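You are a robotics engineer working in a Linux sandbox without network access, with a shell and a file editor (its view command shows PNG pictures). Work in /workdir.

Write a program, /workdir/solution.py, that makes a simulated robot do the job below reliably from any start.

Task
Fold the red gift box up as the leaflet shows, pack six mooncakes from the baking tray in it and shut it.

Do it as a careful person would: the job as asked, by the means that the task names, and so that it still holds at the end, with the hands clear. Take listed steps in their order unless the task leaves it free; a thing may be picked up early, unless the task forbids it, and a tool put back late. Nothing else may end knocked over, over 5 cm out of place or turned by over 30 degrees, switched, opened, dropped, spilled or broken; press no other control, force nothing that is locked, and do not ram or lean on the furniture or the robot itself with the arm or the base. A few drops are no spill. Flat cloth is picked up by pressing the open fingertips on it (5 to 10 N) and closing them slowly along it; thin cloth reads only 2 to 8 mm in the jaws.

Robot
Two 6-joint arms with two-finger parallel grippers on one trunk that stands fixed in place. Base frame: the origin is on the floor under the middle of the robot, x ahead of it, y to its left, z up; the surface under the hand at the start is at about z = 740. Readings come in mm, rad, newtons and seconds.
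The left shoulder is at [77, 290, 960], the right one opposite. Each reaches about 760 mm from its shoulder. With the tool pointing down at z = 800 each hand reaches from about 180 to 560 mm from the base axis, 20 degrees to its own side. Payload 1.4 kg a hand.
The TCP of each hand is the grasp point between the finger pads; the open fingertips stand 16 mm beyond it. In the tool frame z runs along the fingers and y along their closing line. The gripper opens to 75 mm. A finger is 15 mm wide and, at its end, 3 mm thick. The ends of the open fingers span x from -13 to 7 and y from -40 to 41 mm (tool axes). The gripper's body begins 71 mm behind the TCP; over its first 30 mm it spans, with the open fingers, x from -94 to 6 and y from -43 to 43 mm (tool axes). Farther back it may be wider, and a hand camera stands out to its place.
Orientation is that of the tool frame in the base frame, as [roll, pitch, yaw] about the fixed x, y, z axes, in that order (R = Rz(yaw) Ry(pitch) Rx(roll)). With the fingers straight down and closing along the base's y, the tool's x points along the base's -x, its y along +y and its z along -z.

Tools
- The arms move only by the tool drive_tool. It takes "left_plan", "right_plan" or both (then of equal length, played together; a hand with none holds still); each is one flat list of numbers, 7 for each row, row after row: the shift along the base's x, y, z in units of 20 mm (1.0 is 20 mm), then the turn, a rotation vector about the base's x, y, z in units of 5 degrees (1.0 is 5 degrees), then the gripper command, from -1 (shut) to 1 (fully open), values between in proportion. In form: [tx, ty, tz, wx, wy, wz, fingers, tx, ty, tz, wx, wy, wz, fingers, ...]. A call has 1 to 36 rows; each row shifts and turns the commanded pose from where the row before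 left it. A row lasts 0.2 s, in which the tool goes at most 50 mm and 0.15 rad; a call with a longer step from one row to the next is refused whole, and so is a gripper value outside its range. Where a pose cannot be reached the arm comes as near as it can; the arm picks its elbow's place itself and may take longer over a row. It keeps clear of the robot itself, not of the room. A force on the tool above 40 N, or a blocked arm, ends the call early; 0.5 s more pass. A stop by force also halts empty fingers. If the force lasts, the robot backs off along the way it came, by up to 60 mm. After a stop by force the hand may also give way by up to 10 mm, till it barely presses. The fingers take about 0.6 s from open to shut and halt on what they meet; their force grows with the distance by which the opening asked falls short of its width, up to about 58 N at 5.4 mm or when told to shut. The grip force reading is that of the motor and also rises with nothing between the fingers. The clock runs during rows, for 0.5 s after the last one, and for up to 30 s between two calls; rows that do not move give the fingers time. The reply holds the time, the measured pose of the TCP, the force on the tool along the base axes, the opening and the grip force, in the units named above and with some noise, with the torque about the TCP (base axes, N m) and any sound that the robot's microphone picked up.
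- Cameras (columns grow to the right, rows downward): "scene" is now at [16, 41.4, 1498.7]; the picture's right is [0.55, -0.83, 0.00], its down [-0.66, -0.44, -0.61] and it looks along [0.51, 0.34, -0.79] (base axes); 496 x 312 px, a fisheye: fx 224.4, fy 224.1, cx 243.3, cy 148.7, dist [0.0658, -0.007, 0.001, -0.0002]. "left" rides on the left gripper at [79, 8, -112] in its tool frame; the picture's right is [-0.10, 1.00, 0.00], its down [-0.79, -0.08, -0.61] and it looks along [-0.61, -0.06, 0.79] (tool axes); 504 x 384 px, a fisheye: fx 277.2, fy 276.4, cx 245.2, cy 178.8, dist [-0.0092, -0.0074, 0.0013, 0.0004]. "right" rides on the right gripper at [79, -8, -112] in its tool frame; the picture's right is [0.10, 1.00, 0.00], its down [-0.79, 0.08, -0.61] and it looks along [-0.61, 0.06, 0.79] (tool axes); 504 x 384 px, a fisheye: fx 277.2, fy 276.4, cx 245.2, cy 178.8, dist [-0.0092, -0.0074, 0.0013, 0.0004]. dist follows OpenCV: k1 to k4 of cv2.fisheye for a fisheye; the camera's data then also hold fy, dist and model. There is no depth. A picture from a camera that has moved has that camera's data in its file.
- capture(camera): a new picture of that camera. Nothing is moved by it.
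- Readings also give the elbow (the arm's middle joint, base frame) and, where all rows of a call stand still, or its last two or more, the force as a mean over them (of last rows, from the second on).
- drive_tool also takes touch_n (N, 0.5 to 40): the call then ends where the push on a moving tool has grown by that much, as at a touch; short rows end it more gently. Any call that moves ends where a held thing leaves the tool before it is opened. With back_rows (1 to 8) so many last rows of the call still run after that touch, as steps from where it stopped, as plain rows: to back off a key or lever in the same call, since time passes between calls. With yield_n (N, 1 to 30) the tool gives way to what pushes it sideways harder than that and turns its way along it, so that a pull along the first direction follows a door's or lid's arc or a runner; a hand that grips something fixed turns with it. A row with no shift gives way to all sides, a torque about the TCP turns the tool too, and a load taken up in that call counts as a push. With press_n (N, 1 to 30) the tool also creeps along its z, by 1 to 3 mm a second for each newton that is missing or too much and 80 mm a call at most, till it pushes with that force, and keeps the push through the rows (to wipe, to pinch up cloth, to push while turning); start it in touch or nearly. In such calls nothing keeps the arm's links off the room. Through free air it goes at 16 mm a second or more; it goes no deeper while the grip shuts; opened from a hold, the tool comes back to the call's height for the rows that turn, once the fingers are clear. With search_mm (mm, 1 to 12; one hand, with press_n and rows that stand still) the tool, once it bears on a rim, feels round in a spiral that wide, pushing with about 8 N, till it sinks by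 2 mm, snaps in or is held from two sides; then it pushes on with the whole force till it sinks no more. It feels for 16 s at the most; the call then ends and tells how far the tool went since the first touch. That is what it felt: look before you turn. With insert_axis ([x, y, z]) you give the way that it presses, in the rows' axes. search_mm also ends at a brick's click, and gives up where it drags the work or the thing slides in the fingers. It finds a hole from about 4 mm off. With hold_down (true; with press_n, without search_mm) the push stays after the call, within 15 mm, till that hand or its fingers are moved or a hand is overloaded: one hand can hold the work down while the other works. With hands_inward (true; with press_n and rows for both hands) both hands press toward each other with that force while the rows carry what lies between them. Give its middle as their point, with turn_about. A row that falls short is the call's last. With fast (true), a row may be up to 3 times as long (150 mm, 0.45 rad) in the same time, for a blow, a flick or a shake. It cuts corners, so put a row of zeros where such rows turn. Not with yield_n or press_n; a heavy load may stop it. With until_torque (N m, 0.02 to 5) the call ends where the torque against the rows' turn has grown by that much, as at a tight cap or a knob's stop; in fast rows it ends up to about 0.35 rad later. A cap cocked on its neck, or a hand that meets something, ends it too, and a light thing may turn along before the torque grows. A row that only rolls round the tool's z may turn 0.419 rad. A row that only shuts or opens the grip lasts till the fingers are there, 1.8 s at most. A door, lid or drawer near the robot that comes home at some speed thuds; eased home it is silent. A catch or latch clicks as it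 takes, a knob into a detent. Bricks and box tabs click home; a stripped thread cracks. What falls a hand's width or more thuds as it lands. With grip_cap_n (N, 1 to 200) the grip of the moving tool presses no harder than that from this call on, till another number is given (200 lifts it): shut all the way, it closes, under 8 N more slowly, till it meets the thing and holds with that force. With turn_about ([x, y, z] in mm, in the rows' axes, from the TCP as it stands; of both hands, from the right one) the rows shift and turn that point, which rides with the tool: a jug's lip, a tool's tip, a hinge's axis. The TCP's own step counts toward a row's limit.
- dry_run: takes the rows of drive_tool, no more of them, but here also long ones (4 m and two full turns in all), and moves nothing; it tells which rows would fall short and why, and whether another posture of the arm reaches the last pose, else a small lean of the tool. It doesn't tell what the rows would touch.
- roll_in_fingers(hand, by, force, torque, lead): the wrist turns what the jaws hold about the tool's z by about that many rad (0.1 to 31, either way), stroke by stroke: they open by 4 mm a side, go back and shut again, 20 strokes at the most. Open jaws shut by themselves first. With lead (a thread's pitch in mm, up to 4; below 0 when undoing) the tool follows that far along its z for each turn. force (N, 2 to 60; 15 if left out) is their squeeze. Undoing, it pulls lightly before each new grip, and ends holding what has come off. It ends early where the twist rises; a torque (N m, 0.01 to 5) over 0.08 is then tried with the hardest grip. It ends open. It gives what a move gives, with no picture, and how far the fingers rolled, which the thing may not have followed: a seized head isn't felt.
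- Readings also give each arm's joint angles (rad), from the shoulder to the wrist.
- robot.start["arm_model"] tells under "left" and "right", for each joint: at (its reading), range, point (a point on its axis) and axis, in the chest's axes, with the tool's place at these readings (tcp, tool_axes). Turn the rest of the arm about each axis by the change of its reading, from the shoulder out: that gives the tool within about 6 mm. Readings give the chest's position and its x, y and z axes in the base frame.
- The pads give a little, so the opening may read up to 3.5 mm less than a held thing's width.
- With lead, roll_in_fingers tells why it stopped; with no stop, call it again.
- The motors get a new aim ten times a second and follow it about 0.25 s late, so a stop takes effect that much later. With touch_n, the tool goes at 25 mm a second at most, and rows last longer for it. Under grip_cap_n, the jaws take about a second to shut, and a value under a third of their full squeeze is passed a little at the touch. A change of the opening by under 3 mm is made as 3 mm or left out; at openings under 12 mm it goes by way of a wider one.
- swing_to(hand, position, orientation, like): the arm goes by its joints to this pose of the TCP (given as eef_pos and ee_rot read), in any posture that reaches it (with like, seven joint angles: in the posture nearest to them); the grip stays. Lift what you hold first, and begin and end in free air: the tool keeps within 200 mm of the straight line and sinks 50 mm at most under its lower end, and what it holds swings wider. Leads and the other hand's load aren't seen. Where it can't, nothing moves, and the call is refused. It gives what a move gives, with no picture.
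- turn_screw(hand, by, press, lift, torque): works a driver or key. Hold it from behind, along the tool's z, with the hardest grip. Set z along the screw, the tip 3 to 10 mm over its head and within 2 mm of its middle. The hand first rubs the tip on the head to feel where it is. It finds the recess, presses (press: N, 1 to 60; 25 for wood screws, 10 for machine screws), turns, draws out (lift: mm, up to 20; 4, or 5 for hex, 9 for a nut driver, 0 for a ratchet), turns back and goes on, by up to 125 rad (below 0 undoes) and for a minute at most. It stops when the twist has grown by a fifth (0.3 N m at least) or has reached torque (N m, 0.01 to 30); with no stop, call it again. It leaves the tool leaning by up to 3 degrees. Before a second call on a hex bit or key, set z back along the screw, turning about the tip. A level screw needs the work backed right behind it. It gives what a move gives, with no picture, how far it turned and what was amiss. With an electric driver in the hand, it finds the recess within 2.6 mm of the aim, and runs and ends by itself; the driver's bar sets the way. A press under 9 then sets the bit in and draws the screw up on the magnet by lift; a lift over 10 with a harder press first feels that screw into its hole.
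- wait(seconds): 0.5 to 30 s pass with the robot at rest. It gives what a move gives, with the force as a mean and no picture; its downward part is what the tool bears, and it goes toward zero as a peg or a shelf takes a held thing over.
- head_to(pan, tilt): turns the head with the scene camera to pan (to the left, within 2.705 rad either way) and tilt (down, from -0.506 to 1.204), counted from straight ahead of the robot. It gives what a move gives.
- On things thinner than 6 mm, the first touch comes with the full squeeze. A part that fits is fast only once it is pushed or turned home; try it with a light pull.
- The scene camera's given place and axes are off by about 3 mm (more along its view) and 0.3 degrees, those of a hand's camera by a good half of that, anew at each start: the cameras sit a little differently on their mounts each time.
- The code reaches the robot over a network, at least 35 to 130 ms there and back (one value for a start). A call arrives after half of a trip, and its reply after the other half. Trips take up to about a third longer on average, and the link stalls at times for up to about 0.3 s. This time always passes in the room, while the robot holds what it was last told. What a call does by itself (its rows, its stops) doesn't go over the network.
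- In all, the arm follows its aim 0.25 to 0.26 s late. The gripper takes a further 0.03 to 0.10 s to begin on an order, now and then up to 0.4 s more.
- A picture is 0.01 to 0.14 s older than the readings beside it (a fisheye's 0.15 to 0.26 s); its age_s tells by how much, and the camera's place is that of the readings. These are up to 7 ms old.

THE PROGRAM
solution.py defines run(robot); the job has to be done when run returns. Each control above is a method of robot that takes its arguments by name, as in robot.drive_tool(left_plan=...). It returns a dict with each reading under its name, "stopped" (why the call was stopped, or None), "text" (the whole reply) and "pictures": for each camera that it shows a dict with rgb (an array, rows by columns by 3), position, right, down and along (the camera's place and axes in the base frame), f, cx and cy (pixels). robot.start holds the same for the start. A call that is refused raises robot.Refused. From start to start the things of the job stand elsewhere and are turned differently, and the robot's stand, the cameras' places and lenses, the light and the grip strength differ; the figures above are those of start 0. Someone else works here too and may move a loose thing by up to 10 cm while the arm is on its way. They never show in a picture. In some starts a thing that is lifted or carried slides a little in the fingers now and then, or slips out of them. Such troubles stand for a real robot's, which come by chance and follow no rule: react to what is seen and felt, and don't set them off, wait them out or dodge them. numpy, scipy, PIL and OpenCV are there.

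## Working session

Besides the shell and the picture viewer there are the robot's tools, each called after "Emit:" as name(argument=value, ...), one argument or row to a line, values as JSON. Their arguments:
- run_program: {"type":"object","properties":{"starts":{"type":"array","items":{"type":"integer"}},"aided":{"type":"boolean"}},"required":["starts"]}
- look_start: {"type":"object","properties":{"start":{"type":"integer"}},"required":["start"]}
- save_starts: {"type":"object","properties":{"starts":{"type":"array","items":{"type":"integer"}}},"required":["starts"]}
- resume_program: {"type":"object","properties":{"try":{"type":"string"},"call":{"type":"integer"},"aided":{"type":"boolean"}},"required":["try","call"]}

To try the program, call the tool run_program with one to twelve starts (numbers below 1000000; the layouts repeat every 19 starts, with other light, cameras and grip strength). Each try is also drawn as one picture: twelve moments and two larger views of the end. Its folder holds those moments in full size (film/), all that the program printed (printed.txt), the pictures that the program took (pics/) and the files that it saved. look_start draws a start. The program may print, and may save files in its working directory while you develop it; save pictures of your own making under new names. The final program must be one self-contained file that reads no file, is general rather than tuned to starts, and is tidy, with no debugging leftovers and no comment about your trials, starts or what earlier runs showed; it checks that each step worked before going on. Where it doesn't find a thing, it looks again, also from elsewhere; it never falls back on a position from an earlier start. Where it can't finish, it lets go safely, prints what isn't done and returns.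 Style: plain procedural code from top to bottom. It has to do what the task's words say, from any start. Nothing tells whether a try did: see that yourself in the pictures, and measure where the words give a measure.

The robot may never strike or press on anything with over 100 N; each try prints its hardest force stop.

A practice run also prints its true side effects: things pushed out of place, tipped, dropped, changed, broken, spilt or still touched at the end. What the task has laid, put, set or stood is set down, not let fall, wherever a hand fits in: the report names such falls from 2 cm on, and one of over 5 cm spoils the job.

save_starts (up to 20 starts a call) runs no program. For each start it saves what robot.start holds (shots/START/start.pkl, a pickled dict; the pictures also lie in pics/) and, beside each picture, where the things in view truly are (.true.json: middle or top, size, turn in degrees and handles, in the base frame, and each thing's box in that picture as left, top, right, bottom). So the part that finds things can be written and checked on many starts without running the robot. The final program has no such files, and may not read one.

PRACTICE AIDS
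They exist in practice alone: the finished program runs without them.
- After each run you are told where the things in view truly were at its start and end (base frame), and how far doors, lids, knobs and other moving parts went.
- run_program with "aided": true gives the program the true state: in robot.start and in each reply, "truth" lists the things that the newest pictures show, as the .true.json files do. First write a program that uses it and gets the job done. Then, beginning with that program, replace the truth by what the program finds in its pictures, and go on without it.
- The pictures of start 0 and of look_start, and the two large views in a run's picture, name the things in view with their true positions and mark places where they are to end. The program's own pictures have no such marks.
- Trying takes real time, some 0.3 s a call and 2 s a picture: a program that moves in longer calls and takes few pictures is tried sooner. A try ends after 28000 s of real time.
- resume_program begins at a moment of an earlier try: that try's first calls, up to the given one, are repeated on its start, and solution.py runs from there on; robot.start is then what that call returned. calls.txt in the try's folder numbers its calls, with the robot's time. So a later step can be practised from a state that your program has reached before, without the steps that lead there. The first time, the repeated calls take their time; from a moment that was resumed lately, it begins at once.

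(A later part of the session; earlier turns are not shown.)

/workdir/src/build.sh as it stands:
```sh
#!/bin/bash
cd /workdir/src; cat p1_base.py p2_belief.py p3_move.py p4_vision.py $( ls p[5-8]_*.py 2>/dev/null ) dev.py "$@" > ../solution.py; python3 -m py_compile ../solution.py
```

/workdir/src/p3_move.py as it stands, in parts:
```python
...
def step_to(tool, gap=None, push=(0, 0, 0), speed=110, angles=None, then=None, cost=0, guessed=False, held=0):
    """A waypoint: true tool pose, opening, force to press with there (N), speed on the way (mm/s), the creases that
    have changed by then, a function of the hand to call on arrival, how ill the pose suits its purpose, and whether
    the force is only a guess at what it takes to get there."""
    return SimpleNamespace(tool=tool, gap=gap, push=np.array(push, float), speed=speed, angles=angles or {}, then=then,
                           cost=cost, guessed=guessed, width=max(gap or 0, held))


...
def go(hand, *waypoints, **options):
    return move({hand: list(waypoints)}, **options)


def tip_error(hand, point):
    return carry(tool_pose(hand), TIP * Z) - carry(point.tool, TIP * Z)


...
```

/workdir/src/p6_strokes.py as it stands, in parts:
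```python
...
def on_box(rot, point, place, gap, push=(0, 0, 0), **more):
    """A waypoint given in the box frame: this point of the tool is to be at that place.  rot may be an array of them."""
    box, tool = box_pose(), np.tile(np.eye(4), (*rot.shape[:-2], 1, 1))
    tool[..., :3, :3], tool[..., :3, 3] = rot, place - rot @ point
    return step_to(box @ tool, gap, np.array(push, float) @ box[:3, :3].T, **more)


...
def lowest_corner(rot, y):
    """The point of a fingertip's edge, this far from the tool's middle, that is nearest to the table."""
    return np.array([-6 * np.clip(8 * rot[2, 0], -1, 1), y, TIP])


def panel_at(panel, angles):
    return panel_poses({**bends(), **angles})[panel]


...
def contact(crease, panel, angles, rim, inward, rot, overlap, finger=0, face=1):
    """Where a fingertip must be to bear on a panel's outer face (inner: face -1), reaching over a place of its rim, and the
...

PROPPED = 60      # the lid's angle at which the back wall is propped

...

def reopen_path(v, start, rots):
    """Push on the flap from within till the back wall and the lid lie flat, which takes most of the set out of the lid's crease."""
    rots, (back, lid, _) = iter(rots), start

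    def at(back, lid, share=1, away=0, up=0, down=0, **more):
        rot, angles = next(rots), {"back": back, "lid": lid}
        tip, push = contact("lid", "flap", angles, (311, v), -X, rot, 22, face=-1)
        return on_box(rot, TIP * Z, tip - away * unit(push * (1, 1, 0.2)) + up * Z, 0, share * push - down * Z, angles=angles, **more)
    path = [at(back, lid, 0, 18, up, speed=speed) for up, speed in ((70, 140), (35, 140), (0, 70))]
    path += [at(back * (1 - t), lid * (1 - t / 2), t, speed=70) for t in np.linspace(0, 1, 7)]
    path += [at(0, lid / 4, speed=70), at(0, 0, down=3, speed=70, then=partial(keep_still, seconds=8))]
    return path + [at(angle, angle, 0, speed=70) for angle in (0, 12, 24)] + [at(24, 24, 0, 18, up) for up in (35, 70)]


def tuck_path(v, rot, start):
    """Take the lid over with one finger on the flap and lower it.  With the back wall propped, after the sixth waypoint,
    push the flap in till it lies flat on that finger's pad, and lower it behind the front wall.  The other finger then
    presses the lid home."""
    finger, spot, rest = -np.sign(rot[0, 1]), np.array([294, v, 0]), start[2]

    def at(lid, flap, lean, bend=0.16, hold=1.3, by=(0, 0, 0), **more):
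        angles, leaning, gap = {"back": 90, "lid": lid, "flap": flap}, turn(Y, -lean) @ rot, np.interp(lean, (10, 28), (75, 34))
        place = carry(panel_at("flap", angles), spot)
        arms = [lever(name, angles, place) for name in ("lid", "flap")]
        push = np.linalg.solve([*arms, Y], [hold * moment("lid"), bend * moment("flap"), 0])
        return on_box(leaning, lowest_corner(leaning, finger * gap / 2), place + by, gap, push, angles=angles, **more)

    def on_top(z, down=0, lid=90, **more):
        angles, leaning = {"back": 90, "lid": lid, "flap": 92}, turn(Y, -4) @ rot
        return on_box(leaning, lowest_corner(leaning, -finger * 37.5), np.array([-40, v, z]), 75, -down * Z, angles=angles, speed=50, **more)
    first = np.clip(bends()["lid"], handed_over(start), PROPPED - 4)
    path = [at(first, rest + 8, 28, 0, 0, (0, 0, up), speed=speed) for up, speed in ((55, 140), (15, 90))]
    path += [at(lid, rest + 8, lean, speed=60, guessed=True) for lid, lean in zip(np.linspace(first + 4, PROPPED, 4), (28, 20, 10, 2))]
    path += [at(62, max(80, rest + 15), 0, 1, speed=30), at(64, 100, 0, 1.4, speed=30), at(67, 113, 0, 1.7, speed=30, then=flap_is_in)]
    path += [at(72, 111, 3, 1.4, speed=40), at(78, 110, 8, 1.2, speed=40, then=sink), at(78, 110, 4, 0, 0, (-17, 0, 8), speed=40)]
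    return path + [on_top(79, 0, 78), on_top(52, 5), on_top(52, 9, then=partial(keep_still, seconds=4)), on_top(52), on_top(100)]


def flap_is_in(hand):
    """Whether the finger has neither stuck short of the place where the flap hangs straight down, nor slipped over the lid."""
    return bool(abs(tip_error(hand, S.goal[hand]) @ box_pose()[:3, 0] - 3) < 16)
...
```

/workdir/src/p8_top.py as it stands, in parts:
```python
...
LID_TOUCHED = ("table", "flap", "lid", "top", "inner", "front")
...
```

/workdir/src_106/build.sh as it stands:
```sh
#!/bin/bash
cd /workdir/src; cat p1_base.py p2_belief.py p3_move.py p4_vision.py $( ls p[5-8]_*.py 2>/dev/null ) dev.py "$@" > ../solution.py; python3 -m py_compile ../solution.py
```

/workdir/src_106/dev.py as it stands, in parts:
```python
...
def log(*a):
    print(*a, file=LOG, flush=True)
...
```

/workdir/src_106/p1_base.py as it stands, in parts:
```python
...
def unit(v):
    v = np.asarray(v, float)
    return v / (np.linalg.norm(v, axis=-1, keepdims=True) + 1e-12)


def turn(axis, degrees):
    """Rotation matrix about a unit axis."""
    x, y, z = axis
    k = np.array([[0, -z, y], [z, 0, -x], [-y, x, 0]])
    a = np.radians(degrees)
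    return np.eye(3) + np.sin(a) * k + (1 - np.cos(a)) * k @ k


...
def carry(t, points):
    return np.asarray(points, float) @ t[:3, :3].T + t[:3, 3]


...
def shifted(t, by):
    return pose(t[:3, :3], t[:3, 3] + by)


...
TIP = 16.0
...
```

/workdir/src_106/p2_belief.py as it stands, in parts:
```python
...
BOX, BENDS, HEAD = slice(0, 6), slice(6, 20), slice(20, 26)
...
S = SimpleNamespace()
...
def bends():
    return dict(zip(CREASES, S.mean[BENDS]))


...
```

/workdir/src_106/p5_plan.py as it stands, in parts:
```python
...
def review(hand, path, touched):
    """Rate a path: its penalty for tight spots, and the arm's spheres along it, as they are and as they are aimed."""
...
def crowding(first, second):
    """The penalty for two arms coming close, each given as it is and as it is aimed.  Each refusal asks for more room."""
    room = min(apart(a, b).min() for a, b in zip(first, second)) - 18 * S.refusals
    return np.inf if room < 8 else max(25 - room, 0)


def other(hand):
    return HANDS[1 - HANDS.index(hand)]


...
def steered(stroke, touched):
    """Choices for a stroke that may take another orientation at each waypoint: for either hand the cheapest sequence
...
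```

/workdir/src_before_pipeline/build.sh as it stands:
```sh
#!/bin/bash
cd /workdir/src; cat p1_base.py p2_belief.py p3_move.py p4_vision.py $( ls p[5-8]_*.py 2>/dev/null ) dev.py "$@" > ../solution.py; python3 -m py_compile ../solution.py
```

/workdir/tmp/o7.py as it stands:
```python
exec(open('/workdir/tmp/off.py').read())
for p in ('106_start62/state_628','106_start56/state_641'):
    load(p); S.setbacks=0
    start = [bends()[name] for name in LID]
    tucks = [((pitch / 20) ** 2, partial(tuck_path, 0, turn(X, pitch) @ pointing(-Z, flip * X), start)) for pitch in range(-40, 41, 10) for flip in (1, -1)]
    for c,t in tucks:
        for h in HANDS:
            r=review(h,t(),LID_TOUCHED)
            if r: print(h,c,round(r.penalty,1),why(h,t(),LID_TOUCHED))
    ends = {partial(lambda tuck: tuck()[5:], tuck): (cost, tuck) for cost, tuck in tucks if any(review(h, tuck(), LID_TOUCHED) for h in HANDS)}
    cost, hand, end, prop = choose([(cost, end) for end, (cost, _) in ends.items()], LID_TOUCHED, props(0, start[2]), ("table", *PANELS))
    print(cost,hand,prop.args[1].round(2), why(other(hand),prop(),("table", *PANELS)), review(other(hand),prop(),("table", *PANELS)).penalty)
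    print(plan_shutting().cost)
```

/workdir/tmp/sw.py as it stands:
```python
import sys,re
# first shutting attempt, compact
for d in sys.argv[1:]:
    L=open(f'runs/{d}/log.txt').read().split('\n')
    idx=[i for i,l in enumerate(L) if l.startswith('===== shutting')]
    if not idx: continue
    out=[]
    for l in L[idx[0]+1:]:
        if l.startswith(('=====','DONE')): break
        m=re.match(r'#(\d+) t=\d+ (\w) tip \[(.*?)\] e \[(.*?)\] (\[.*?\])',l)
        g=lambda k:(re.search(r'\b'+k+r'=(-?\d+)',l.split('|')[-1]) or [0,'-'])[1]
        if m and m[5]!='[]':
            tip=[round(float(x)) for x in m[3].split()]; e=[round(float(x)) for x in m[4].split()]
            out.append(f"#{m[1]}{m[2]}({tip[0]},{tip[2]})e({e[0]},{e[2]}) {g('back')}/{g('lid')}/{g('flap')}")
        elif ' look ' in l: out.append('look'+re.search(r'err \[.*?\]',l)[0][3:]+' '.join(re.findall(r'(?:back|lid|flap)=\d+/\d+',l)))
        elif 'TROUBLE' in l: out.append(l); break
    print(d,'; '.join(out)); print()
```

```bash
cd /workdir; sed -n '/^PROPPED/,$p' src_106/p6_strokes.py; sed -n '/^def plan_shutting/,/^def plan_pat/p' src_106/p8_top.py
```

```text
PROPPED = 63      # the lid's angle at which the back wall is propped


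def handed_over(start):
    """The lid's angle at which one hand takes it from the other."""
    return max(34, start[1] + 8)


def swing_path(v, start, rots):
    """Hook the flap, or the lid itself if that stands steep, and pull the back wall upright and the lid over.
    The last two waypoints let go."""
    rots, (back, lid, flap) = iter(rots), start
    panel, rim, overlap = ("flap", (311, v), 16) if back + lid + flap < 125 else ("lid", (270, v), 28)

    def at(crease, angles, share=1, away=0, up=0, **more):
        rot, angles = next(rots), dict(zip(("back", "lid", "flap"), angles))
        tip, push = contact(crease, panel, angles, rim, -X, rot, overlap)
        cost = (np.maximum(overhang(rot, panel_at(panel, angles)[:3, 2]) + 3, 0) / (1.8 if angles["lid"] > 25 else 7)) ** 2
        return on_box(rot, TIP * Z, tip - away * unit(push * (1, 1, 0.2)) + up * Z, 0, share * push, angles=angles, cost=cost, **more)
    path = [at("back", start, 0, 14, up, speed=speed) for up, speed in ((70, 140), (35, 140), (0, 70))]
    path += [at("back", (back + t * (90 - back), lid + 6 * t, flap + 8 * t), t, speed=70, guessed=t > 0) for t in np.linspace(0, 1, 6)]
    path += [at("lid", (90, angle, flap + 8), speed=70, guessed=True) for angle in np.linspace(lid + 6, handed_over(start), 3)[1:]]
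    return path + [at("lid", (90, handed_over(start) + 4, flap + 8), 0, up=up) for up in (22, 50)]


def tuck_path(v, rot, start):
    """Take the lid over with one finger on the flap and lower it.  With the back wall propped, after the sixth
    waypoint, that finger pushes the flap in, to go behind the front wall.  The other keeps the lid down and presses it home."""
    finger, spot, rest = -np.sign(rot[0, 1]), np.array([293, v, 0]), start[2]
    across, rising = -finger * rot[:, 1], panel_at("lid", {"back": 90, "lid": 70})
    gap = (carry(panel_at("flap", {"back": 90, "lid": 70, "flap": 110}), spot) - rising[:3, 3]) @ rising[:3, 2] / -(across @ rising[:3, 2])

    def at(lid, flap, share=1, by=(0, 0, 0), **more):
        angles = {"back": 90, "lid": lid, "flap": flap}
        place = carry(panel_at("flap", angles), spot)
        arms = [lever(name, angles, place) for name in ("lid", "flap")]
        push = np.linalg.solve([*arms, Y], [1.3 * moment("lid"), moment("flap") * min((flap - rest) / 50, 0.9), 0])
        return on_box(rot, lowest_corner(rot, finger * gap / 2), place + by, gap, share * push, angles=angles, **more)

    def on_top(z, down=0, wide=60, lid=90, **more):
        angles = {"back": 90, "lid": lid, "flap": 92}
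        return on_box(rot, lowest_corner(rot, -finger * wide / 2), np.array([-54, v, z]), wide, -down * Z, angles=angles, speed=40, **more)
    first = np.clip(bends()["lid"], handed_over(start), PROPPED - 4)
    path = [at(first, rest + 8, 0, (0, 0, up), speed=speed) for up, speed in ((55, 140), (15, 90))]
    path += [at(lid, rest + 8, speed=60, guessed=True) for lid in np.linspace(first + 4, PROPPED, 4)]
    path += [at(lid, flap, speed=70, guessed=True) for lid, flap in ((61, max(82, rest + 15)), (61, 100), (65, 112))]
    path[-1].then = partial(lower_lid, pad=lowest_corner(rot, -finger * gap / 2))
    return path + [on_top(84, 1, gap + 16, 77), on_top(52, 4), on_top(52, 7, then=partial(keep_still, seconds=4)), on_top(52), on_top(100)]


def lower_lid(hand, pad):
    """With the lid's edge wedged between the fingers, lower it till the flap's end is behind the front wall.  Then open
    the fingers about this pad, which lies on the lid, so that the flap springs against that wall."""
    hinge = carry(panel_at("back", {"back": 90}), PANELS["lid"].pivot) + CARD * Z
    for gain in (1, 1.5, 2, 2, 0):
        arm, goal = carry(inverse(box_pose()) @ tool_pose(hand), pad) - hinge, S.goal[hand]
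        short = 75.5 - np.degrees(np.arctan2(-arm[0], arm[2]))
        if short < 0.7 or not gain:
            break
        way = gain * box_pose()[:3, :3] @ (turn(Y, -short) @ arm - arm)
        if not go(hand, step_to(shifted(goal.tool, way), push=goal.push, speed=50)):
            return False
    tool = tool_pose(hand)
    return short < 4 and go(hand, step_to(shifted(tool, -8 * np.sign(pad[1]) * tool[:3, 1]), 2 * abs(pad[1]) + 16, -2 * Z, speed=20))


def pat_path(v, rot):
    """Press the shut lid down near its front edge."""
    def at(z, down=0, **more):
        return on_box(rot, lowest_corner(rot, 0), np.array([-55, v, z]), 0, -down * Z, angles={"back": 90, "lid": 90}, **more)

    def lid_is_down(hand):
        keep_still(hand, 3)
        return bool(tip_in_box(hand)[2] < 60)
    return [at(135), at(80), at(52, speed=30), at(52, 8, speed=40, then=lid_is_down), at(52), at(115, speed=60)]


def prop_path(v, rot, rest):
    """Stand the open fingers firmly on the table, so that their straight edges touch the back wall's top from behind."""
    rise = rot[:, 2] * 46 / rot[2, 2]
    place = np.array([78.5 - rise[0], v - rise[1], 30 * abs(rot[2, 1])])

    def at(back, z, push=(0, 0, 0), **more):
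        return on_box(rot, np.array([6, 0, TIP]), place + (back, 0, z), 60, push, angles={"back": 90, "lid": PROPPED, "flap": rest + 8}, **more)
    return [at(30, 75), at(12, 25), at(4, 10, speed=60), at(-2, 4, speed=30), at(-2, 0, speed=30),
            at(-2, 0, -3 * Z, speed=12), at(-2, 0, -18 * Z, speed=60)]


def props(v, rest):
    """Ways to prop the back wall."""
    return [(abs(aside) / 6 + (lean / 6) ** 2 + (roll / 6) ** 2, partial(prop_path, v + aside, turn(Y, -lean) @ turn(X, roll) @ DOWN, rest))
            for aside in (0, -15, 15) for lean in (2, 8, 14) for roll in (0, -10, 10, -20, 20)]
def plan_shutting():
    """One hand swings the lid up, and then props the back wall, while the other tucks the flap in."""
    start = [bends()[name] for name in LID]
    tucks = [(((lean - 28) / 6) ** 2 + (pitch / 20) ** 2, partial(tuck_path, 0, turn(Y, -lean) @ turn(X, pitch) @ pointing(-Z, flip * X), start))
             for lean in (16, 22, 28) for pitch in range(-40, 41, 10) for flip in (1, -1)]
    ends = {partial(lambda tuck: tuck()[5:], tuck): (cost, tuck) for cost, tuck in tucks if any(review(h, tuck(), LID_TOUCHED) for h in HANDS)}
    cost, hand, end, prop = choose([(cost, end) for end, (cost, _) in ends.items()], LID_TOUCHED, props(0, start[2]), ("table", *PANELS))
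    waiting = hand and review(hand, ends[end][1]()[:3], LID_TOUCHED)
    if not waiting:
        return planned(np.inf)
    best = (np.inf, None)
    for more, swing in steered(partial(swing_path, 60 * S.arm[other(hand)].side, start), LID_TOUCHED):
        work, last = (review(other(hand), part, LID_TOUCHED) for part in (swing(), swing()[-4:]))
        if work:
            best = min(best, (more + work.penalty + crowding(last.spheres, [s[-1:] for s in waiting.spheres]), swing), key=lambda b: b[0])
    return planned((cost + best[0]) / 2, partial(shut_lid, hand, best[1], ends[end][1], prop))


def shut_lid(hand, swing, tuck, prop):
    helper = other(hand)
    work_on(("lid", "flap"))
    path = approach(helper, swing)[:-2]
    states = [[bends()[name] for name in LID], (50, 20, 60), (50, 35, 75), (50, 50, 60), (70, 45, 75)]
    S.guesses = [dict(zip(LID, state)) for state in states]
    must_follow(helper, path)
    expect(path[-1].angles, 5)
    box_may_have_moved(3)
    path = approach(hand, tuck, leeway=25)[:3]
    must_follow(hand, path)
    go(helper, step_to(shifted(S.goal[helper].tool, 50 * Z)))
    expect(path[-1].angles, 5)
    go_to_rest(helper)
    must_follow(hand, tuck()[3:6])
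    expect(tuck()[5].angles, 5)
    box_may_have_moved(3)
    propping = approach(helper, prop, leeway=25)
    must_follow(helper, propping)
    must_follow(hand, tuck()[6:])
    expect(tuck()[-1].angles, 5)
    back_out(helper, propping)
    go_to_rest(hand)
    go_to_rest(helper)
    shaken({"lid": 90}, LID_TOUCHED)
    find_box()
    confirm()


def plan_pat():
```

```bash
cd /workdir; python3 tmp/sw.py 106_start24 106_start51 106_start52 106_start44 106_start49 106_start55 106_start62 106_start43 106_start33 106_start56 | sed -E 's/^(\S+) .*look(\[[^]]*\])?[^;]*; (#[0-9]+[lr]\([^;]*; #[0-9]+[lr][^;]*; .*look)/\1 \3/' | cut -c1-900
```

```text
106_start24 #618l(90,14)e(5,4) 85/67/57; #619r(-65,105)e(-14,-8) 85/71/51; #620r(-50,109)e(-4,-10) 85/67/77; #621r(-36,111)e(3,-5) 85/63/107; #622r(-39,108)e(4,-6) 85/65/104; #623r(-41,100)e(1,-1) 85/68/106; #627r(-84,36)e(-2,-4) 89/94/86; #629r(-81,86)e(0,-2) 88/95/85; look [ 6.7 -5.1 -1.3]flap=92/85

106_start51 #595l(86,13)e(2,2) 90/63/55; #596r(-59,100)e(-7,-14) 90/66/73; #597r(-56,106)e(-10,-14) 90/64/75; #598r(-50,112)e(-6,-11) 90/60/85; #599r(-45,106)e(-6,-13) 90/62/103; #600r(-43,95)e(-5,-12) 90/66/113; #605r(-85,37)e(-3,-3) 90/93/87; #607r(-84,85)e(-2,-4) 89/93/87; look [-4.4 -2.8 -0.8]flap=92/87

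106_start52 #624l(86,14)e(1,3) 90/62/64; #625r(-58,101)e(-6,-12) 90/66/73; #626r(-53,110)e(-6,-9) 90/62/80; #627r(-45,110)e(-5,-7) 90/60/99; #628r(-43,101)e(-3,-6) 90/64/110; #632r(-68,74)e(13,33) 86/78/97; #634r(-80,89)e(2,0) 86/70/59; look [-6.1  3.7 -0.5]

106_start44 #660l(86,13)e(1,2) 90/62/63; #661r(-52,106)e(-2,-5) 90/62/78; #662r(-39,106)e(1,-4) 90/60/104; #663r(-37,101)e(3,1) 90/62/115; #667r(-84,37)e(-1,-6) 89/94/86; #669r(-81,89)e(2,-2) 88/95/85; look [-0.6  1.   0.6]flap=92/85

106_start49 #714l(83,9)e(-1,-2) 90/62/63; #715r(-49,104)e(-3,-7) 90/62/79; #716r(-47,108)e(-4,-6) 90/60/79; #717r(-38,106)e(-2,-6) 90/59/100; #718r(-36,97)e(-1,-4) 90/62/110; #724r(-92,40)e(-9,-6) 90/93/88; #726r(-88,92)e(-4,-2) 90/93/87; look [-12.2   0.5   0.2]flap=92/87

106_start55 #657l(86,11)e(2,0) 90/62/65; #658r(-55,105)e(-3,-8) 90/62/78; #659r(-52,112)e(-4,-4) 90/60/80; #660r(-44,106)e(-2,-6) 90/60/101; #661r(-42,98)e(-1,-5) 90/63/112; #665r(-87,34)e(-6,-6) 90/93/88; #667r(-82,85)e(0,-3) 90/93/88; look [-6.2 -0.1  0.2]flap=92/86

106_start62 #653l(86,16)e(1,5) 90/64/45; #654r(-56,104)e(-3,-10) 90/70/52; #655r(-50,113)e(-1,-6) 90/69/46; #656r(-43,112)e(0,-3) 90/70/39; #657r(-27,111)e(16,8) 90/69/39; #658r(-34,102)e(15,8) 90/74/39; #659r(-36,99)e(15,9) 90/75/39; #663r(-79,49)e(4,7) 90/-/19; #665r(-82,90)e(0,1) 90/70/30; look [ 2.4 -2.3  0.3]flap=59/32

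106_start43 #641l(87,14)e(3,4) 90/64/46; #642r(-50,104)e(3,-10) 90/72/44; #643r(-28,116)e(16,3) 90/67/40; #644r(-28,114)e(21,8) 90/68/40; #645r(-34,106)e(20,5) 90/72/40; #646r(-33,100)e(19,9) 90/74/40; #650r(-74,47)e(8,5) 90/-/14; #652r(-79,86)e(3,-3) 90/71/27; look [ 4.7 -1.7 -0.1]flap=60/28

106_start33 #658l(88,14)e(4,4) 85/69/54; #659r(-56,106)e(-3,-8) 85/70/67; #660r(-54,109)e(-4,-9) 85/69/68; #661r(-42,115)e(-1,-1) 85/65/89; #662r(-46,110)e(-2,-3) 85/67/85; #663r(-48,97)e(-6,-6) 85/72/88; #669r(-75,46)e(7,5) 89/-/18; #671r(-82,89)e(0,-1) 86/75/33; look [-5.3  3.3 -0.3]back=58/52 lid=46/53 flap=59/38

106_start56 #666l(90,12)e(6,1) 86/65/56; #667r(-65,112)e(-13,-1) 86/65/67; #668r(-63,115)e(-15,-3) 86/64/67; #669r(-63,116)e(-17,-5) 85/64/71; #670r(-50,128)e(-11,10) 85/57/110; #671r(-49,128)e(-5,16) 85/57/112; #672r(-48,128)e(1,22) 84/57/114; #673r(-47,128)e(3,38) 84/57/117; #674r(-47,128)e(5,38) 84/57/117; #675r(-47,127)e(6,37) 84/57/117; #679r(-89,35)e(-7,-5) 87/89/91; #681r(-87,88)e(-5,-1) 86/68/75; look [1.9 5.1 0.4]flap=59/70
```

```bash
cd /workdir; for d in src_before_pipeline src_ctx_a src_080 src_082 src_089 src_094 src_095 src_096; do echo "== $d"; cat $d/*.py | grep -A2 -E '^def (tuck|prop|swing|shut_lid|lid_|lower|nudge|flap_|plan_shut)[a-z_]*\(' | grep -v '^--' | grep -E '^def|"""' | cut -c1-190; done; sed -n '/^PANELS/,/^CREASES/p' src/p1_base.py; grep -n -B3 -A25 'def make_panels\|def blank' src/p1_base.py | head -70
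```

```text
== src_before_pipeline
def nudged(t, step):
    """Shift a pose by step[:3] and turn it about its own origin by step[3:]."""
def swing_path(v, start, rots):
    """Hook the flap, and pull the back wall upright and the lid over.  The last two waypoints let go."""
def tuck_path(v, rot, rest):
    """Take the lid over with one finger on the flap and lower it.  With the back wall propped, after the sixth
    waypoint, that finger pushes the flap in behind the front wall while the other keeps the lid down and presses it home."""
def prop_path(v, rot, rest):
    """Stand the open fingers firmly on the table, so that their straight edges touch the back wall's top from behind."""
def props(v, rest):
    """Ways to prop the back wall."""
def lid_spots(s):
def flap_job():
def lid_plan(v=0, w=60, start=None):
def shut_lid(robot):
== src_ctx_a
def nudged(t, step):
    """Shift a pose by step[:3] and turn it about its own origin by step[3:]."""
def swing_path(v, start, rots):
    """Hook the flap, and pull the back wall upright and the lid over.  The last two waypoints let go."""
def tuck_path(v, rot, rest):
    """Take the lid over with one finger on the flap and lower it.  With the back wall propped, after the sixth
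    waypoint, that finger pushes the flap in behind the front wall while the other keeps the lid down and presses it home."""
def prop_path(v, rot, rest):
    """Stand the open fingers firmly on the table, so that their straight edges touch the back wall's top from behind."""
def props(v, rest):
    """Ways to prop the back wall."""
def lid_spots(s):
def flap_job():
def lid_plan(v=0, w=60, start=None):
def shut_lid(robot):
== src_080
def nudged(t, step):
    """Shift a pose by step[:3] and turn it about its own origin by step[3:]."""
def swing_path(v, start, rots):
    """Hook the flap, and pull the back wall upright and the lid over.  The last two waypoints let go."""
def tuck_path(v, rot, start):
    """Take the lid over with one finger on the flap and lower it.  With the back wall propped, after the sixth
    waypoint, that finger pushes the flap in behind the front wall while the other keeps the lid down and presses it home."""
def prop_path(v, rot, rest):
    """Stand the open fingers firmly on the table, so that their straight edges touch the back wall's top from behind."""
def props(v, rest):
    """Ways to prop the back wall."""
def plan_shutting():
    """One hand swings the lid up, and then props the back wall, while the other tucks the flap in."""
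def shut_lid(hand, swing, tuck, prop):
def shut_lid(robot):
== src_082
def nudged(t, step):
    """Shift a pose by step[:3] and turn it about its own origin by step[3:]."""
def swing_path(v, start, rots):
    """Hook the flap, and pull the back wall upright and the lid over.  The last two waypoints let go."""
def tuck_path(v, rot, start):
    """Take the lid over with one finger on the flap and lower it.  With the back wall propped, after the sixth
    waypoint, that finger pushes the flap in behind the front wall while the other keeps the lid down and presses it home."""
def prop_path(v, rot, rest):
    """Stand the open fingers firmly on the table, so that their straight edges touch the back wall's top from behind."""
def props(v, rest):
    """Ways to prop the back wall."""
def plan_shutting():
    """One hand swings the lid up, and then props the back wall, while the other tucks the flap in."""
def shut_lid(hand, swing, tuck, prop):
def lid_off_table():
    """The back wall's angle, which matters while a finger has yet to get under a wing."""
== src_089
def nudged(t, step):
    """Shift a pose by step[:3] and turn it about its own origin by step[3:]."""
def swing_path(v, start, rots):
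    """Hook the flap, and pull the back wall upright and the lid over.  The last two waypoints let go."""
def tuck_path(v, rot, start):
    """Take the lid over with one finger on the flap and lower it.  With the back wall propped, after the sixth
    waypoint, that finger pushes the flap in behind the front wall while the other keeps the lid down and presses it home."""
def prop_path(v, rot, rest):
    """Stand the open fingers firmly on the table, so that their straight edges touch the back wall's top from behind."""
def props(v, rest):
    """Ways to prop the back wall."""
def plan_shutting():
    """One hand swings the lid up, and then props the back wall, while the other tucks the flap in."""
def shut_lid(hand, swing, tuck, prop):
def lid_off_table():
    """The back wall's angle, which matters while a finger has yet to get under a wing."""
== src_094
def nudged(t, step):
    """Shift a pose by step[:3] and turn it about its own origin by step[3:]."""
def swing_path(v, start, rots):
    """Hook the flap, and pull the back wall upright and the lid over.  The last two waypoints let go."""
def tuck_path(v, rot, start):
    """Take the lid over with one finger on the flap and lower it.  With the back wall propped, after the sixth
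    waypoint, that finger pushes the flap in behind the front wall while the other keeps the lid down and presses it home."""
def prop_path(v, rot, rest):
    """Stand the open fingers firmly on the table, so that their straight edges touch the back wall's top from behind."""
def props(v, rest):
    """Ways to prop the back wall."""
def plan_shutting():
    """One hand swings the lid up, and then props the back wall, while the other tucks the flap in."""
def shut_lid(hand, swing, tuck, prop):
def lid_off_table():
    """The back wall's angle, which matters while a finger has yet to get under a wing."""
== src_095
def nudged(t, step):
    """Shift a pose by step[:3] and turn it about its own origin by step[3:]."""
def swing_path(v, start, rots):
    """Hook the flap, and pull the back wall upright and the lid over.  The last two waypoints let go."""
def tuck_path(v, rot, start):
    """Take the lid over with one finger on the flap and lower it.  With the back wall propped, after the sixth
    waypoint, that finger pushes the flap in behind the front wall while the other keeps the lid down and presses it home."""
def prop_path(v, rot, rest):
    """Stand the open fingers firmly on the table, so that their straight edges touch the back wall's top from behind."""
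def props(v, rest):
    """Ways to prop the back wall."""
def plan_shutting():
    """One hand swings the lid up, and then props the back wall, while the other tucks the flap in."""
def shut_lid(hand, swing, tuck, prop):
def lid_off_table():
    """The back wall's angle, which matters while a finger has yet to get under a wing."""
== src_096
def nudged(t, step):
    """Shift a pose by step[:3] and turn it about its own origin by step[3:]."""
def swing_path(v, start, rots):
    """Hook the flap, and pull the back wall upright and the lid over.  The last two waypoints let go."""
def tuck_path(v, rot, start):
    """Take the lid over with one finger on the flap and lower it.  With the back wall propped, after the sixth
    waypoint, that finger pushes the flap in behind the front wall while the other keeps the lid down and presses it home."""
def prop_path(v, rot, rest):
    """Stand the open fingers firmly on the table, so that their straight edges touch the back wall's top from behind."""
def props(v, rest):
    """Ways to prop the back wall."""
def plan_shutting():
    """One hand swings the lid up, and then props the back wall, while the other tucks the flap in."""
def shut_lid(hand, swing, tuck, prop):
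def lid_off_table():
    """The back wall's angle, which matters while a finger has yet to get under a wing."""
PANELS = blank_panels()
CREASES = list(PANELS)[1:]
203-    return half + [(u, -v) for u, v in half[::-1]]
204-
205-
206:def blank_panels():
207-    """Each panel of the flat blank: its parent, a point and the axis of its crease, its outline."""
208-    panels = {
209-        "floor": (None, (0, 0), Y, both_ways([(-76.5, 101.5), (76.5, 101.5)])),
210-        "front": ("floor", (-76.5, 0), Y, both_ways([(-125.5, 103), (-76.5, 103)])),
211-        "top": ("front", (-125.5, 0), Y, both_ways([(-132.4, 99), (-125.5, 99)])),
212-        "inner": ("top", (-132.4, 0), Y, both_ways([(-179, 38.5), (-182, 39.5), (-182, 71), (-179, 73), (-179, 96.3), (-132.4, 99)])),
213-        "back": ("floor", (76.5, 0), -Y, both_ways([(76.5, 102), (125.7, 102)])),
214-        "lid": ("back", (125.7, 0), -Y, both_ways([(125.7, 97), (270, 97)])),
215-        "flap": ("lid", (270, 0), -Y, both_ways([(270, 91.8), (311, 81)])),
216-    }
217-    for name, s in (("left", 1), ("right", -1)):
218-        sided = {
219-            "side": ("floor", (0, 101.5), s * X, [(-73.3, 101.5), (-73.3, 151.2), (73.3, 151.2), (73.3, 101.5)]),
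220-            "front ear": (name + " side", (-73.3, 127), Y, [(-73.3, 105), (-132.3, 105), (-132.3, 139.5), (-110, 149.2), (-73.3, 149.2)]),
221-            "back ear": (name + " side", (73.3, 127), -Y, [(73.3, 105), (73.3, 149.2), (108, 149.2), (130.4, 139.5), (130.4, 105)]),
222-            "wing": ("lid", (198, 97), s * X, [(132.5, 97), (133.5, 102), (139.4, 110.7), (147.5, 120.2), (162, 130.4),
223-                                               (178.7, 138.6), (247.4, 138.6), (263.5, 97)]),
224-        }
225-        for part, (parent, (u, v), axis, outline) in sided.items():
226-            panels[f"{name} {part}"] = (parent, (u, s * v), axis, [(a, s * b) for a, b in outline][::s])
227-    return {name: SimpleNamespace(parent=parent, pivot=np.array([*pivot, CARD / 2]), axis=axis, outline=np.array(outline, float))
228-            for name, (parent, pivot, axis, outline) in panels.items()}
229-
230-
231-PANELS = blank_panels()
```

```bash
cd /workdir; cat > tmp/sw2.py <<'E'
import sys,re
# sw2.py DIR from to: compact lid log
d,a,b=sys.argv[1],int(sys.argv[2]),int(sys.argv[3]); out=[]; n=0; box=None
for l in open(f'runs/{d}/log.txt'):
    m=re.match(r'#(\d+)',l)
    if m: n=int(m[1])
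    if not (a<=n<=b or n==0 and a==0): continue
    m=re.match(r'#(\d+) t=\d+ (\w) tip \[(.*?)\] e \[(.*?)\] (\[.*?\])',l)
    g=lambda k:(re.search(r'\b'+k+r'=(-?\d+)',l.split('|')[-1]) or [0,'-'])[1]
    bx=re.search(r'box=\[(.*?)\]',l)
    mv=''
    if bx:
        x=[int(v) for v in bx[1].split()]
        if box and (abs(x[0]-box[0])+abs(x[1]-box[1])+abs(x[3]-box[3])>2): mv=f' BOX({x[0]-box[0]},{x[1]-box[1]},{x[3]-box[3]})'
        box=x if mv or not box else box
    if m and m[5]!='[]':
        tip=[round(float(x)) for x in m[3].split()]; e=[round(float(x)) for x in m[4].split()]
        out.append(f"{m[1]}{m[2]}({tip[0]},{tip[2]})e({e[0]},{e[1]},{e[2]}) {g('back')}/{g('lid')}/{g('flap')}{mv}")
    elif ' look ' in l: out.append('look'+(re.search(r'err \[.*?\]',l) or ['   '])[0][3:]+' '.join(re.findall(r'(?:back|lid|flap)=\d+/\d+',l))+mv)
    elif l.startswith(('TROUBLE','=====','FINISHED','FAILED','NOTE','Trace','  File')) or 'Error' in l: out.append('\n'+l.strip())
    elif mv: out.append(mv)
print('; '.join(out))
E
python3 tmp/sw2.py 107_start56 673 780; python3 tmp/sw2.py 108_start62 670 750
```

```text
look [1.7 4.7 0.9]flap=60/51; 
===== shutting the lid; look [2.3 5.  0.8]; 677l(165,212)e(0,1,-3) 45/29/51; 678l(164,179)e(-1,1,-1) 45/29/51; 679l(165,143)e(0,2,-2) 45/29/51; 680l(151,142)e(0,2,-5) 45/29/51; 681l(126,154)e(1,1,-3) 53/30/51; 682l(98,161)e(-1,1,-3) 61/34/51; 683l(71,163)e(-1,2,-3) 68/37/51; 684l(43,159)e(-1,2,-4) 75/40/51; 685l(17,151)e(0,2,-3) 82/44/51; 686l(15,150)e(0,2,-3) 83/44/51; 687l(13,149)e(0,2,-3) 83/44/51; look [4.5 6.1 0.4]; 691r(-34,173)e(-2,0,0) -/45/54; 692r(-48,142)e(-9,1,-8) -/56/66; 695r(-41,142)e(-3,2,7) -/58/62 BOX(6,8,0); 696r(-41,140)e(-5,4,7) -/59/64 BOX(1,2,0); 697r(-41,140)e(-7,5,7) -/59/65; 698r(-24,140)e(-2,6,16) -/59/67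 BOX(21,22,0); 699r(-25,140)e(-2,7,16) -/59/67; 700r(-26,139)e(-2,7,14) -/60/67; 701r(-30,139)e(-4,10,27) -/61/78; 702r(-31,135)e(-5,10,23) -/62/79 BOX(2,3,0); 703r(-33,114)e(-8,3,1) -/70/59 BOX(15,8,2); look [-17.1 -23.2   0.5]back=59/84 lid=94/70 flap=69/59; look [  1.8  37.2 -92.8]back=70/84 lid=45/70 flap=75/59; 
TROUBLE the box has moved; look [1.7 6.  0. ]back=56/49 lid=31/40 flap=74/51; 
===== shutting the lid; look [1.9 6.1 0.1]lid=32/40 flap=59/51;  BOX(-2,-2,1);  BOX(-4,-6,-3);  BOX(-6,-8,-2);  BOX(-4,-7,-3);  BOX(-3,-8,-2); look [2.6 4.9 0.6]back=55/49 lid=32/40 flap=59/51; look [2.8 5.  0.6]; look [3.1 5.2 0.5]; 730l(135,225)e(2,1,-1) 49/40/51; 731l(134,190)e(1,1,-1) 49/40/51; 732l(134,155)e(1,0,-1) 49/40/51; 733l(118,149)e(-1,2,-8) 49/40/51; 734l(92,157)e(-4,0,-4) 57/42/51; 735l(71,160)e(-1,2,-3) 62/45/51; 736l(47,156)e(-1,1,-4) 68/48/51; 737l(22,151)e(-3,1,-4) 75/51/51; 738l(3,140)e(0,2,-4) 79/56/51; 739l(0,138)e(-1,2,-5) 80/56/51; 740l(-1,137)e(0,2,-4) 80/57/51; look [6.4 6.3 0.1]flap=59/51; 744r(-52,145)e(-1,0,-1) -/57/51; 745r(-53,132)e(3,0,10) -/60/73; 746r(-53,130)e(2,1,9) -/60/75; 747r(-54,128)e(2,1,6) -/60/76;  BOX(2,2,0); 750r(-53,118)e(-8,1,-4) -/64/59 BOX(16,15,0); 751r(-34,122)e(-5,4,3) -/64/59 BOX(22,21,0); 752r(-32,116)e(-6,5,2) -/67/59 BOX(7,5,0); look [-13.5 -27.3   0.4]back=56/84 lid=92/67 flap=66/58; 
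TROUBLE the box has moved; look [3.1 5.9 1.2]; 
===== opening the lid wide; look [3.2 6.2 1.1]; 763l(60,252)e(2,1,-2) 48/40/-; 764l(50,217)e(0,0,-5) 48/40/-; 765l(55,185)e(1,2,-2) 48/40/-; 766l(69,185)e(-2,-1,-3) 47/39/-; 767l(111,183)e(3,1,-1) 39/36/-; 768l(157,171)e(5,1,-1) 33/29/47; 769l(197,154)e(7,2,1) 27/25/43; 770l(226,133)e(4,-2,1) 22/20/39; 771l(258,107)e(11,0,4) 9/20/39; 772l(274,72)e(9,2,1) 0/18/39; 773l(283,43)e(7,1,-1) 0/8/38; 774l(284,10)e(2,4,-7) 0/0/22; 776l(282,13)e(0,0,-3) 0/0/30; 777l(259,82)e(0,3,-7) 2/6/37; 778l(201,141)e(-1,1,-4) 2/6/37; 779l(188,182)e(4,-1,2) 2/6/37; 780l(184,211)e(1,1,-4) 2/6/37
look [ 2.4 -1.4 -0.2]back=43/48 lid=36/31; 
===== shutting the lid; look [ 2.6 -1.3 -0.1]; 674l(160,217)e(4,2,0) 48/31/76; 675l(160,183)e(3,1,1) 48/31/76; 676l(156,148)e(-1,1,1) 48/31/76; 677l(144,143)e(1,0,-4) 48/31/76; 678l(115,155)e(0,1,-2) 56/32/76; 679l(87,160)e(0,0,-1) 64/35/76; 680l(57,158)e(-1,2,-2) 72/39/76; 681l(28,154)e(0,1,0) 79/42/76; 682l(4,140)e(1,0,-1) 87/46/76; 683l(1,139)e(0,0,-1) 88/46/76; 684l(-1,138)e(0,1,-2) -/47/76; look [ 3.2 -1.4 -0.3]; 688r(-34,166)e(-1,-1,2) -/47/76; 689r(-45,136)e(-6,-2,-3) -/53/77; 692r(-39,124)e(-3,-2,-2) -/53/79; 693r(-25,118)e(-1,-2,-1) -/50/79; 694r(-24,113)e(1,-2,4) -/52/79; look [ 4.4 -3.6 -0.4]flap=83/79; 698l(112,78)e(-2,1,0) 86/52/79; 699l(96,29)e(0,1,1) 86/52/79; 700l(90,14)e(2,0,1) 86/51/80; 701l(90,12)e(7,-2,5) 87/50/81; 702l(89,8)e(6,-2,5) 90/47/83; 703l(91,5)e(7,1,2) 90/46/83; 704l(92,7)e(8,0,4) 90/46/83; 705r(-3,110)e(23,-7,9) 86/46/107 BOX(-1,-4,2); 706r(20,112)e(43,-14,18) 71/57/130 BOX(-2,-12,6); 707r(21,113)e(41,-15,27) 70/58/131; 
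TROUBLE a stroke was cut short;  BOX(4,-9,-8); look [ 2.2 -1.6 -0.1]; 
===== shutting the lid; look [ 2.3 -1.4  0.1]; 716l(154,219)e(1,0,0) 48/31/74; 717l(151,185)e(-2,2,1) 48/31/74; 718l(153,150)e(0,1,0) 48/31/74; 719l(139,144)e(0,2,-6) 48/31/74; 720l(112,158)e(0,0,0) 57/32/74; 721l(85,160)e(-1,1,-2) 64/35/74; 722l(58,162)e(0,0,1) 71/39/74; 723l(32,151)e(1,1,-3) 79/41/74; 724l(5,142)e(0,1,-3) 86/45/74; 725l(4,142)e(1,1,-2) 86/45/74; 726l(2,140)e(0,0,-2) 86/46/74; look [ 3.4 -1.  -0.2]flap=78/74; 730r(-32,166)e(-1,-3,2) 87/46/74; 731r(-43,141)e(-6,-2,0) -/58/75; 734r(-38,138)e(-2,2,10) -/60/75 BOX(9,13,0); 735r(-36,136)e(-3,2,9) -/60/75 BOX(2,2,0); 736r(-36,134)e(-3,2,7) -/61/75; 737r(-26,132)e(-4,3,13) -/62/75 BOX(21,17,0); 738r(-26,132)e(-4,4,13) -/62/75; 739r(-26,132)e(-5,5,13) -/62/75; 740r(-25,99)e(-4,-6,-9) -/70/75 BOX(12,5,1); 741r(-25,96)e(-3,-9,-13) -/71/75; 742r(-22,100)e(0,-7,-8) -/68/75; look [-24.  -42.4   0. ]back=49/90 lid=105/68; look [  8.8  29.7 -91.7]back=70/90 lid=45/68; 
TROUBLE the box has moved; look [  9.8  29.7 -92.7]back=70/48 lid=45/37
```

```bash
cd /workdir/src; cp -r ../src ../src_108; cat > ../tmp/e110.py <<'E'
import sys; sys.path.insert(0,'/workdir/tmp'); from ed import F
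with F('p6_strokes.py') as f:
    f.cut('PROPPED = 60', 'def swing_path', '''PROPPED = 67      # the lid's angle at which the back wall is propped and the flap is pushed in


def lid_give(lid):
    """How far the lid's crease bends while the back wall is pulled upright by it.  Once it has been folded, it is softer."""
    return np.interp(lid, (0, 25), (6, 16))


def handed_over(start):
    """The lid's angle at which one hand takes it from the other."""
    return max(34, start[1] + lid_give(start[1]) + 2)


''')
    f.rep('lid + 6 * t, flap + 8 * t)', 'lid + lid_give(lid) * t, flap + 8 * t)')
    f.rep('np.linspace(lid + 6, handed_over(start), 3)', 'np.linspace(lid + lid_give(lid), handed_over(start), 3)')
    f.cut('def reopen_path', 'def pat_path', '''def reopen_path(v, start, rots):
    """Push on the flap from within till the lid leans far back, which takes much of the set out of its crease."""
    rots, wide = iter(rots), np.array([16, 22])

    def at(back, lid, share=1, away=0, up=0, **more):
        rot, angles = next(rots), {"back": back, "lid": lid}
        tip, push = contact("lid", "flap", angles, (311, v), -X, rot, 22, face=-1)
        return on_box(rot, TIP * Z, tip - away * unit(push * (1, 1, 0.2)) + up * Z, 0, share * push, angles=angles, **more)
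    path = [at(*start[:2], 0, 18, up, speed=speed) for up, speed in ((70, 140), (35, 140), (0, 70))]
    path += [at(*angles, share, speed=70) for angles, share in zip(np.linspace(start[:2], wide, 6), np.linspace(0, 1, 6))]
    path[-1].then = partial(keep_still, seconds=4)
    return path + [at(*wide + 6, 0, speed=70)] + [at(*wide + 6, 0, 18, up) for up in (0, 35, 70)]


def tuck_path(v, rot, start):
    """Take the lid over with one finger on its top and the flap between the fingers, and lower it.  With the back wall
    propped, after the sixth waypoint, slide toward the hinge till the flap lies flat on the other finger's pad.  Lower
    the flap behind the front wall, let it go and press the lid home."""
    finger, now = np.sign(rot[0, 1]), bends()

    def at(lid, spot, gap=75, flap=start[2], push=(0, 2), back=90, by=(0, 0, 0), lean=None, **more):
        angles, leaning = {"back": back, "lid": lid, "flap": flap}, turn(Y, -np.clip(lid - PROPPED, 0, 10) if lean is None else -lean) @ rot
        frame = panel_at("lid", angles)
        return on_box(leaning, lowest_corner(leaning, finger * gap / 2), carry(frame, (spot, v, 0)) + by, gap,
                      frame[:3, :3] @ (-push[0], 0, push[1]), angles=angles, **more)
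    back, first = (now["back"], min(now["lid"], PROPPED - 6)) if now["back"] > 72 else (90, handed_over(start))
    path = [at(first, 243, push=(0, 0), back=back, by=(3, 0, up), speed=speed) for up, speed in ((65, 140), (15, 80))]
    path += [at(lid, 243, speed=60, guessed=True) for lid in np.linspace(first + back - 84, PROPPED, 4)]
    path += [at(PROPPED, spot, 56, flap, (push, 2), speed=35) for spot, flap, push in ((242, 58, 1), (229, 80, 5), (218, 100, 9), (209, 113, 12))]
    path[-1].then = flap_is_in
    path += [at(72, 209, 56, 113, (10, 2), speed=50), at(77, 209, 56, 113, (10, 2), speed=50, then=sink), at(79, 228, 56, 98, speed=50, lean=6)]
    path += [at(lid, 240, 75, 92, (0, down), speed=50, lean=4) for lid, down in ((80, 3), (90, 5), (90, 9))]
    path[-1].then = partial(keep_still, seconds=4)
    return path + [at(90, 240, 75, 92, (0, 0), by=(0, 0, up), speed=60, lean=4) for up in (0, 50)]


def flap_is_in(hand):
    """Push on if the hand has stuck short of the place where the flap lies flat on its finger; tell whether it is near there."""
    goal, along = S.goal[hand], unit(S.goal[hand].push)
    for more in (2, 4):
        if tip_error(hand, goal) @ along < -5:
            go(hand, step_to(goal.tool, push=goal.push + more * along, speed=35))
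    return bool(-12 < tip_error(hand, goal) @ along < 20)


def sink(hand):
    """Lower the hand till it is as low as it was sent."""
    goal = S.goal[hand]
    for _ in range(3):
        high = tip_error(hand, goal)[2]
        if high > 2 and not go(hand, step_to(shifted(S.goal[hand].tool, -min(high, 10) * Z), push=goal.push, speed=40)):
            return False
    return bool(tip_error(hand, goal)[2] < 9)


''')
E
python3 ../tmp/e110.py && ./build.sh; cd ..; export OMP_NUM_THREADS=1; cat >> tmp/o7.py <<'E'
    waiting = review(hand, ends[end][1]()[:3], LID_TOUCHED)
    for more, swing in steered(partial(swing_path, 60 * S.arm[other(hand)].side, start), LID_TOUCHED):
        work, last = (review(other(hand), part, LID_TOUCHED) for part in (swing(), swing()[-4:]))
        if work: print('  swing',more,work.penalty, crowding(last.spheres, [s[-1:] for s in waiting.spheres]))
E
python3 tmp/o7.py
```

```text
left 1.0 0.0 ('ok plateaim@15', np.float64(18.5848964976611))
left 0.25 0.0 ('ok packed cake/tip@14', np.float64(24.414967485750935))
left 0.0 4.8 ('ok packed cake/tip@14', np.float64(24.25016595536158))Traceback (most recent call last):
  File "/workdir/tmp/o7.py", line 12, in <module>
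    print(cost,hand,prop.args[1].round(2), why(other(hand),prop(),("table", *PANELS)), review(other(hand),prop(),("table", *PANELS)).penalty)
                    ^^^^^^^^^
AttributeError: 'NoneType' object has no attribute 'args'
```

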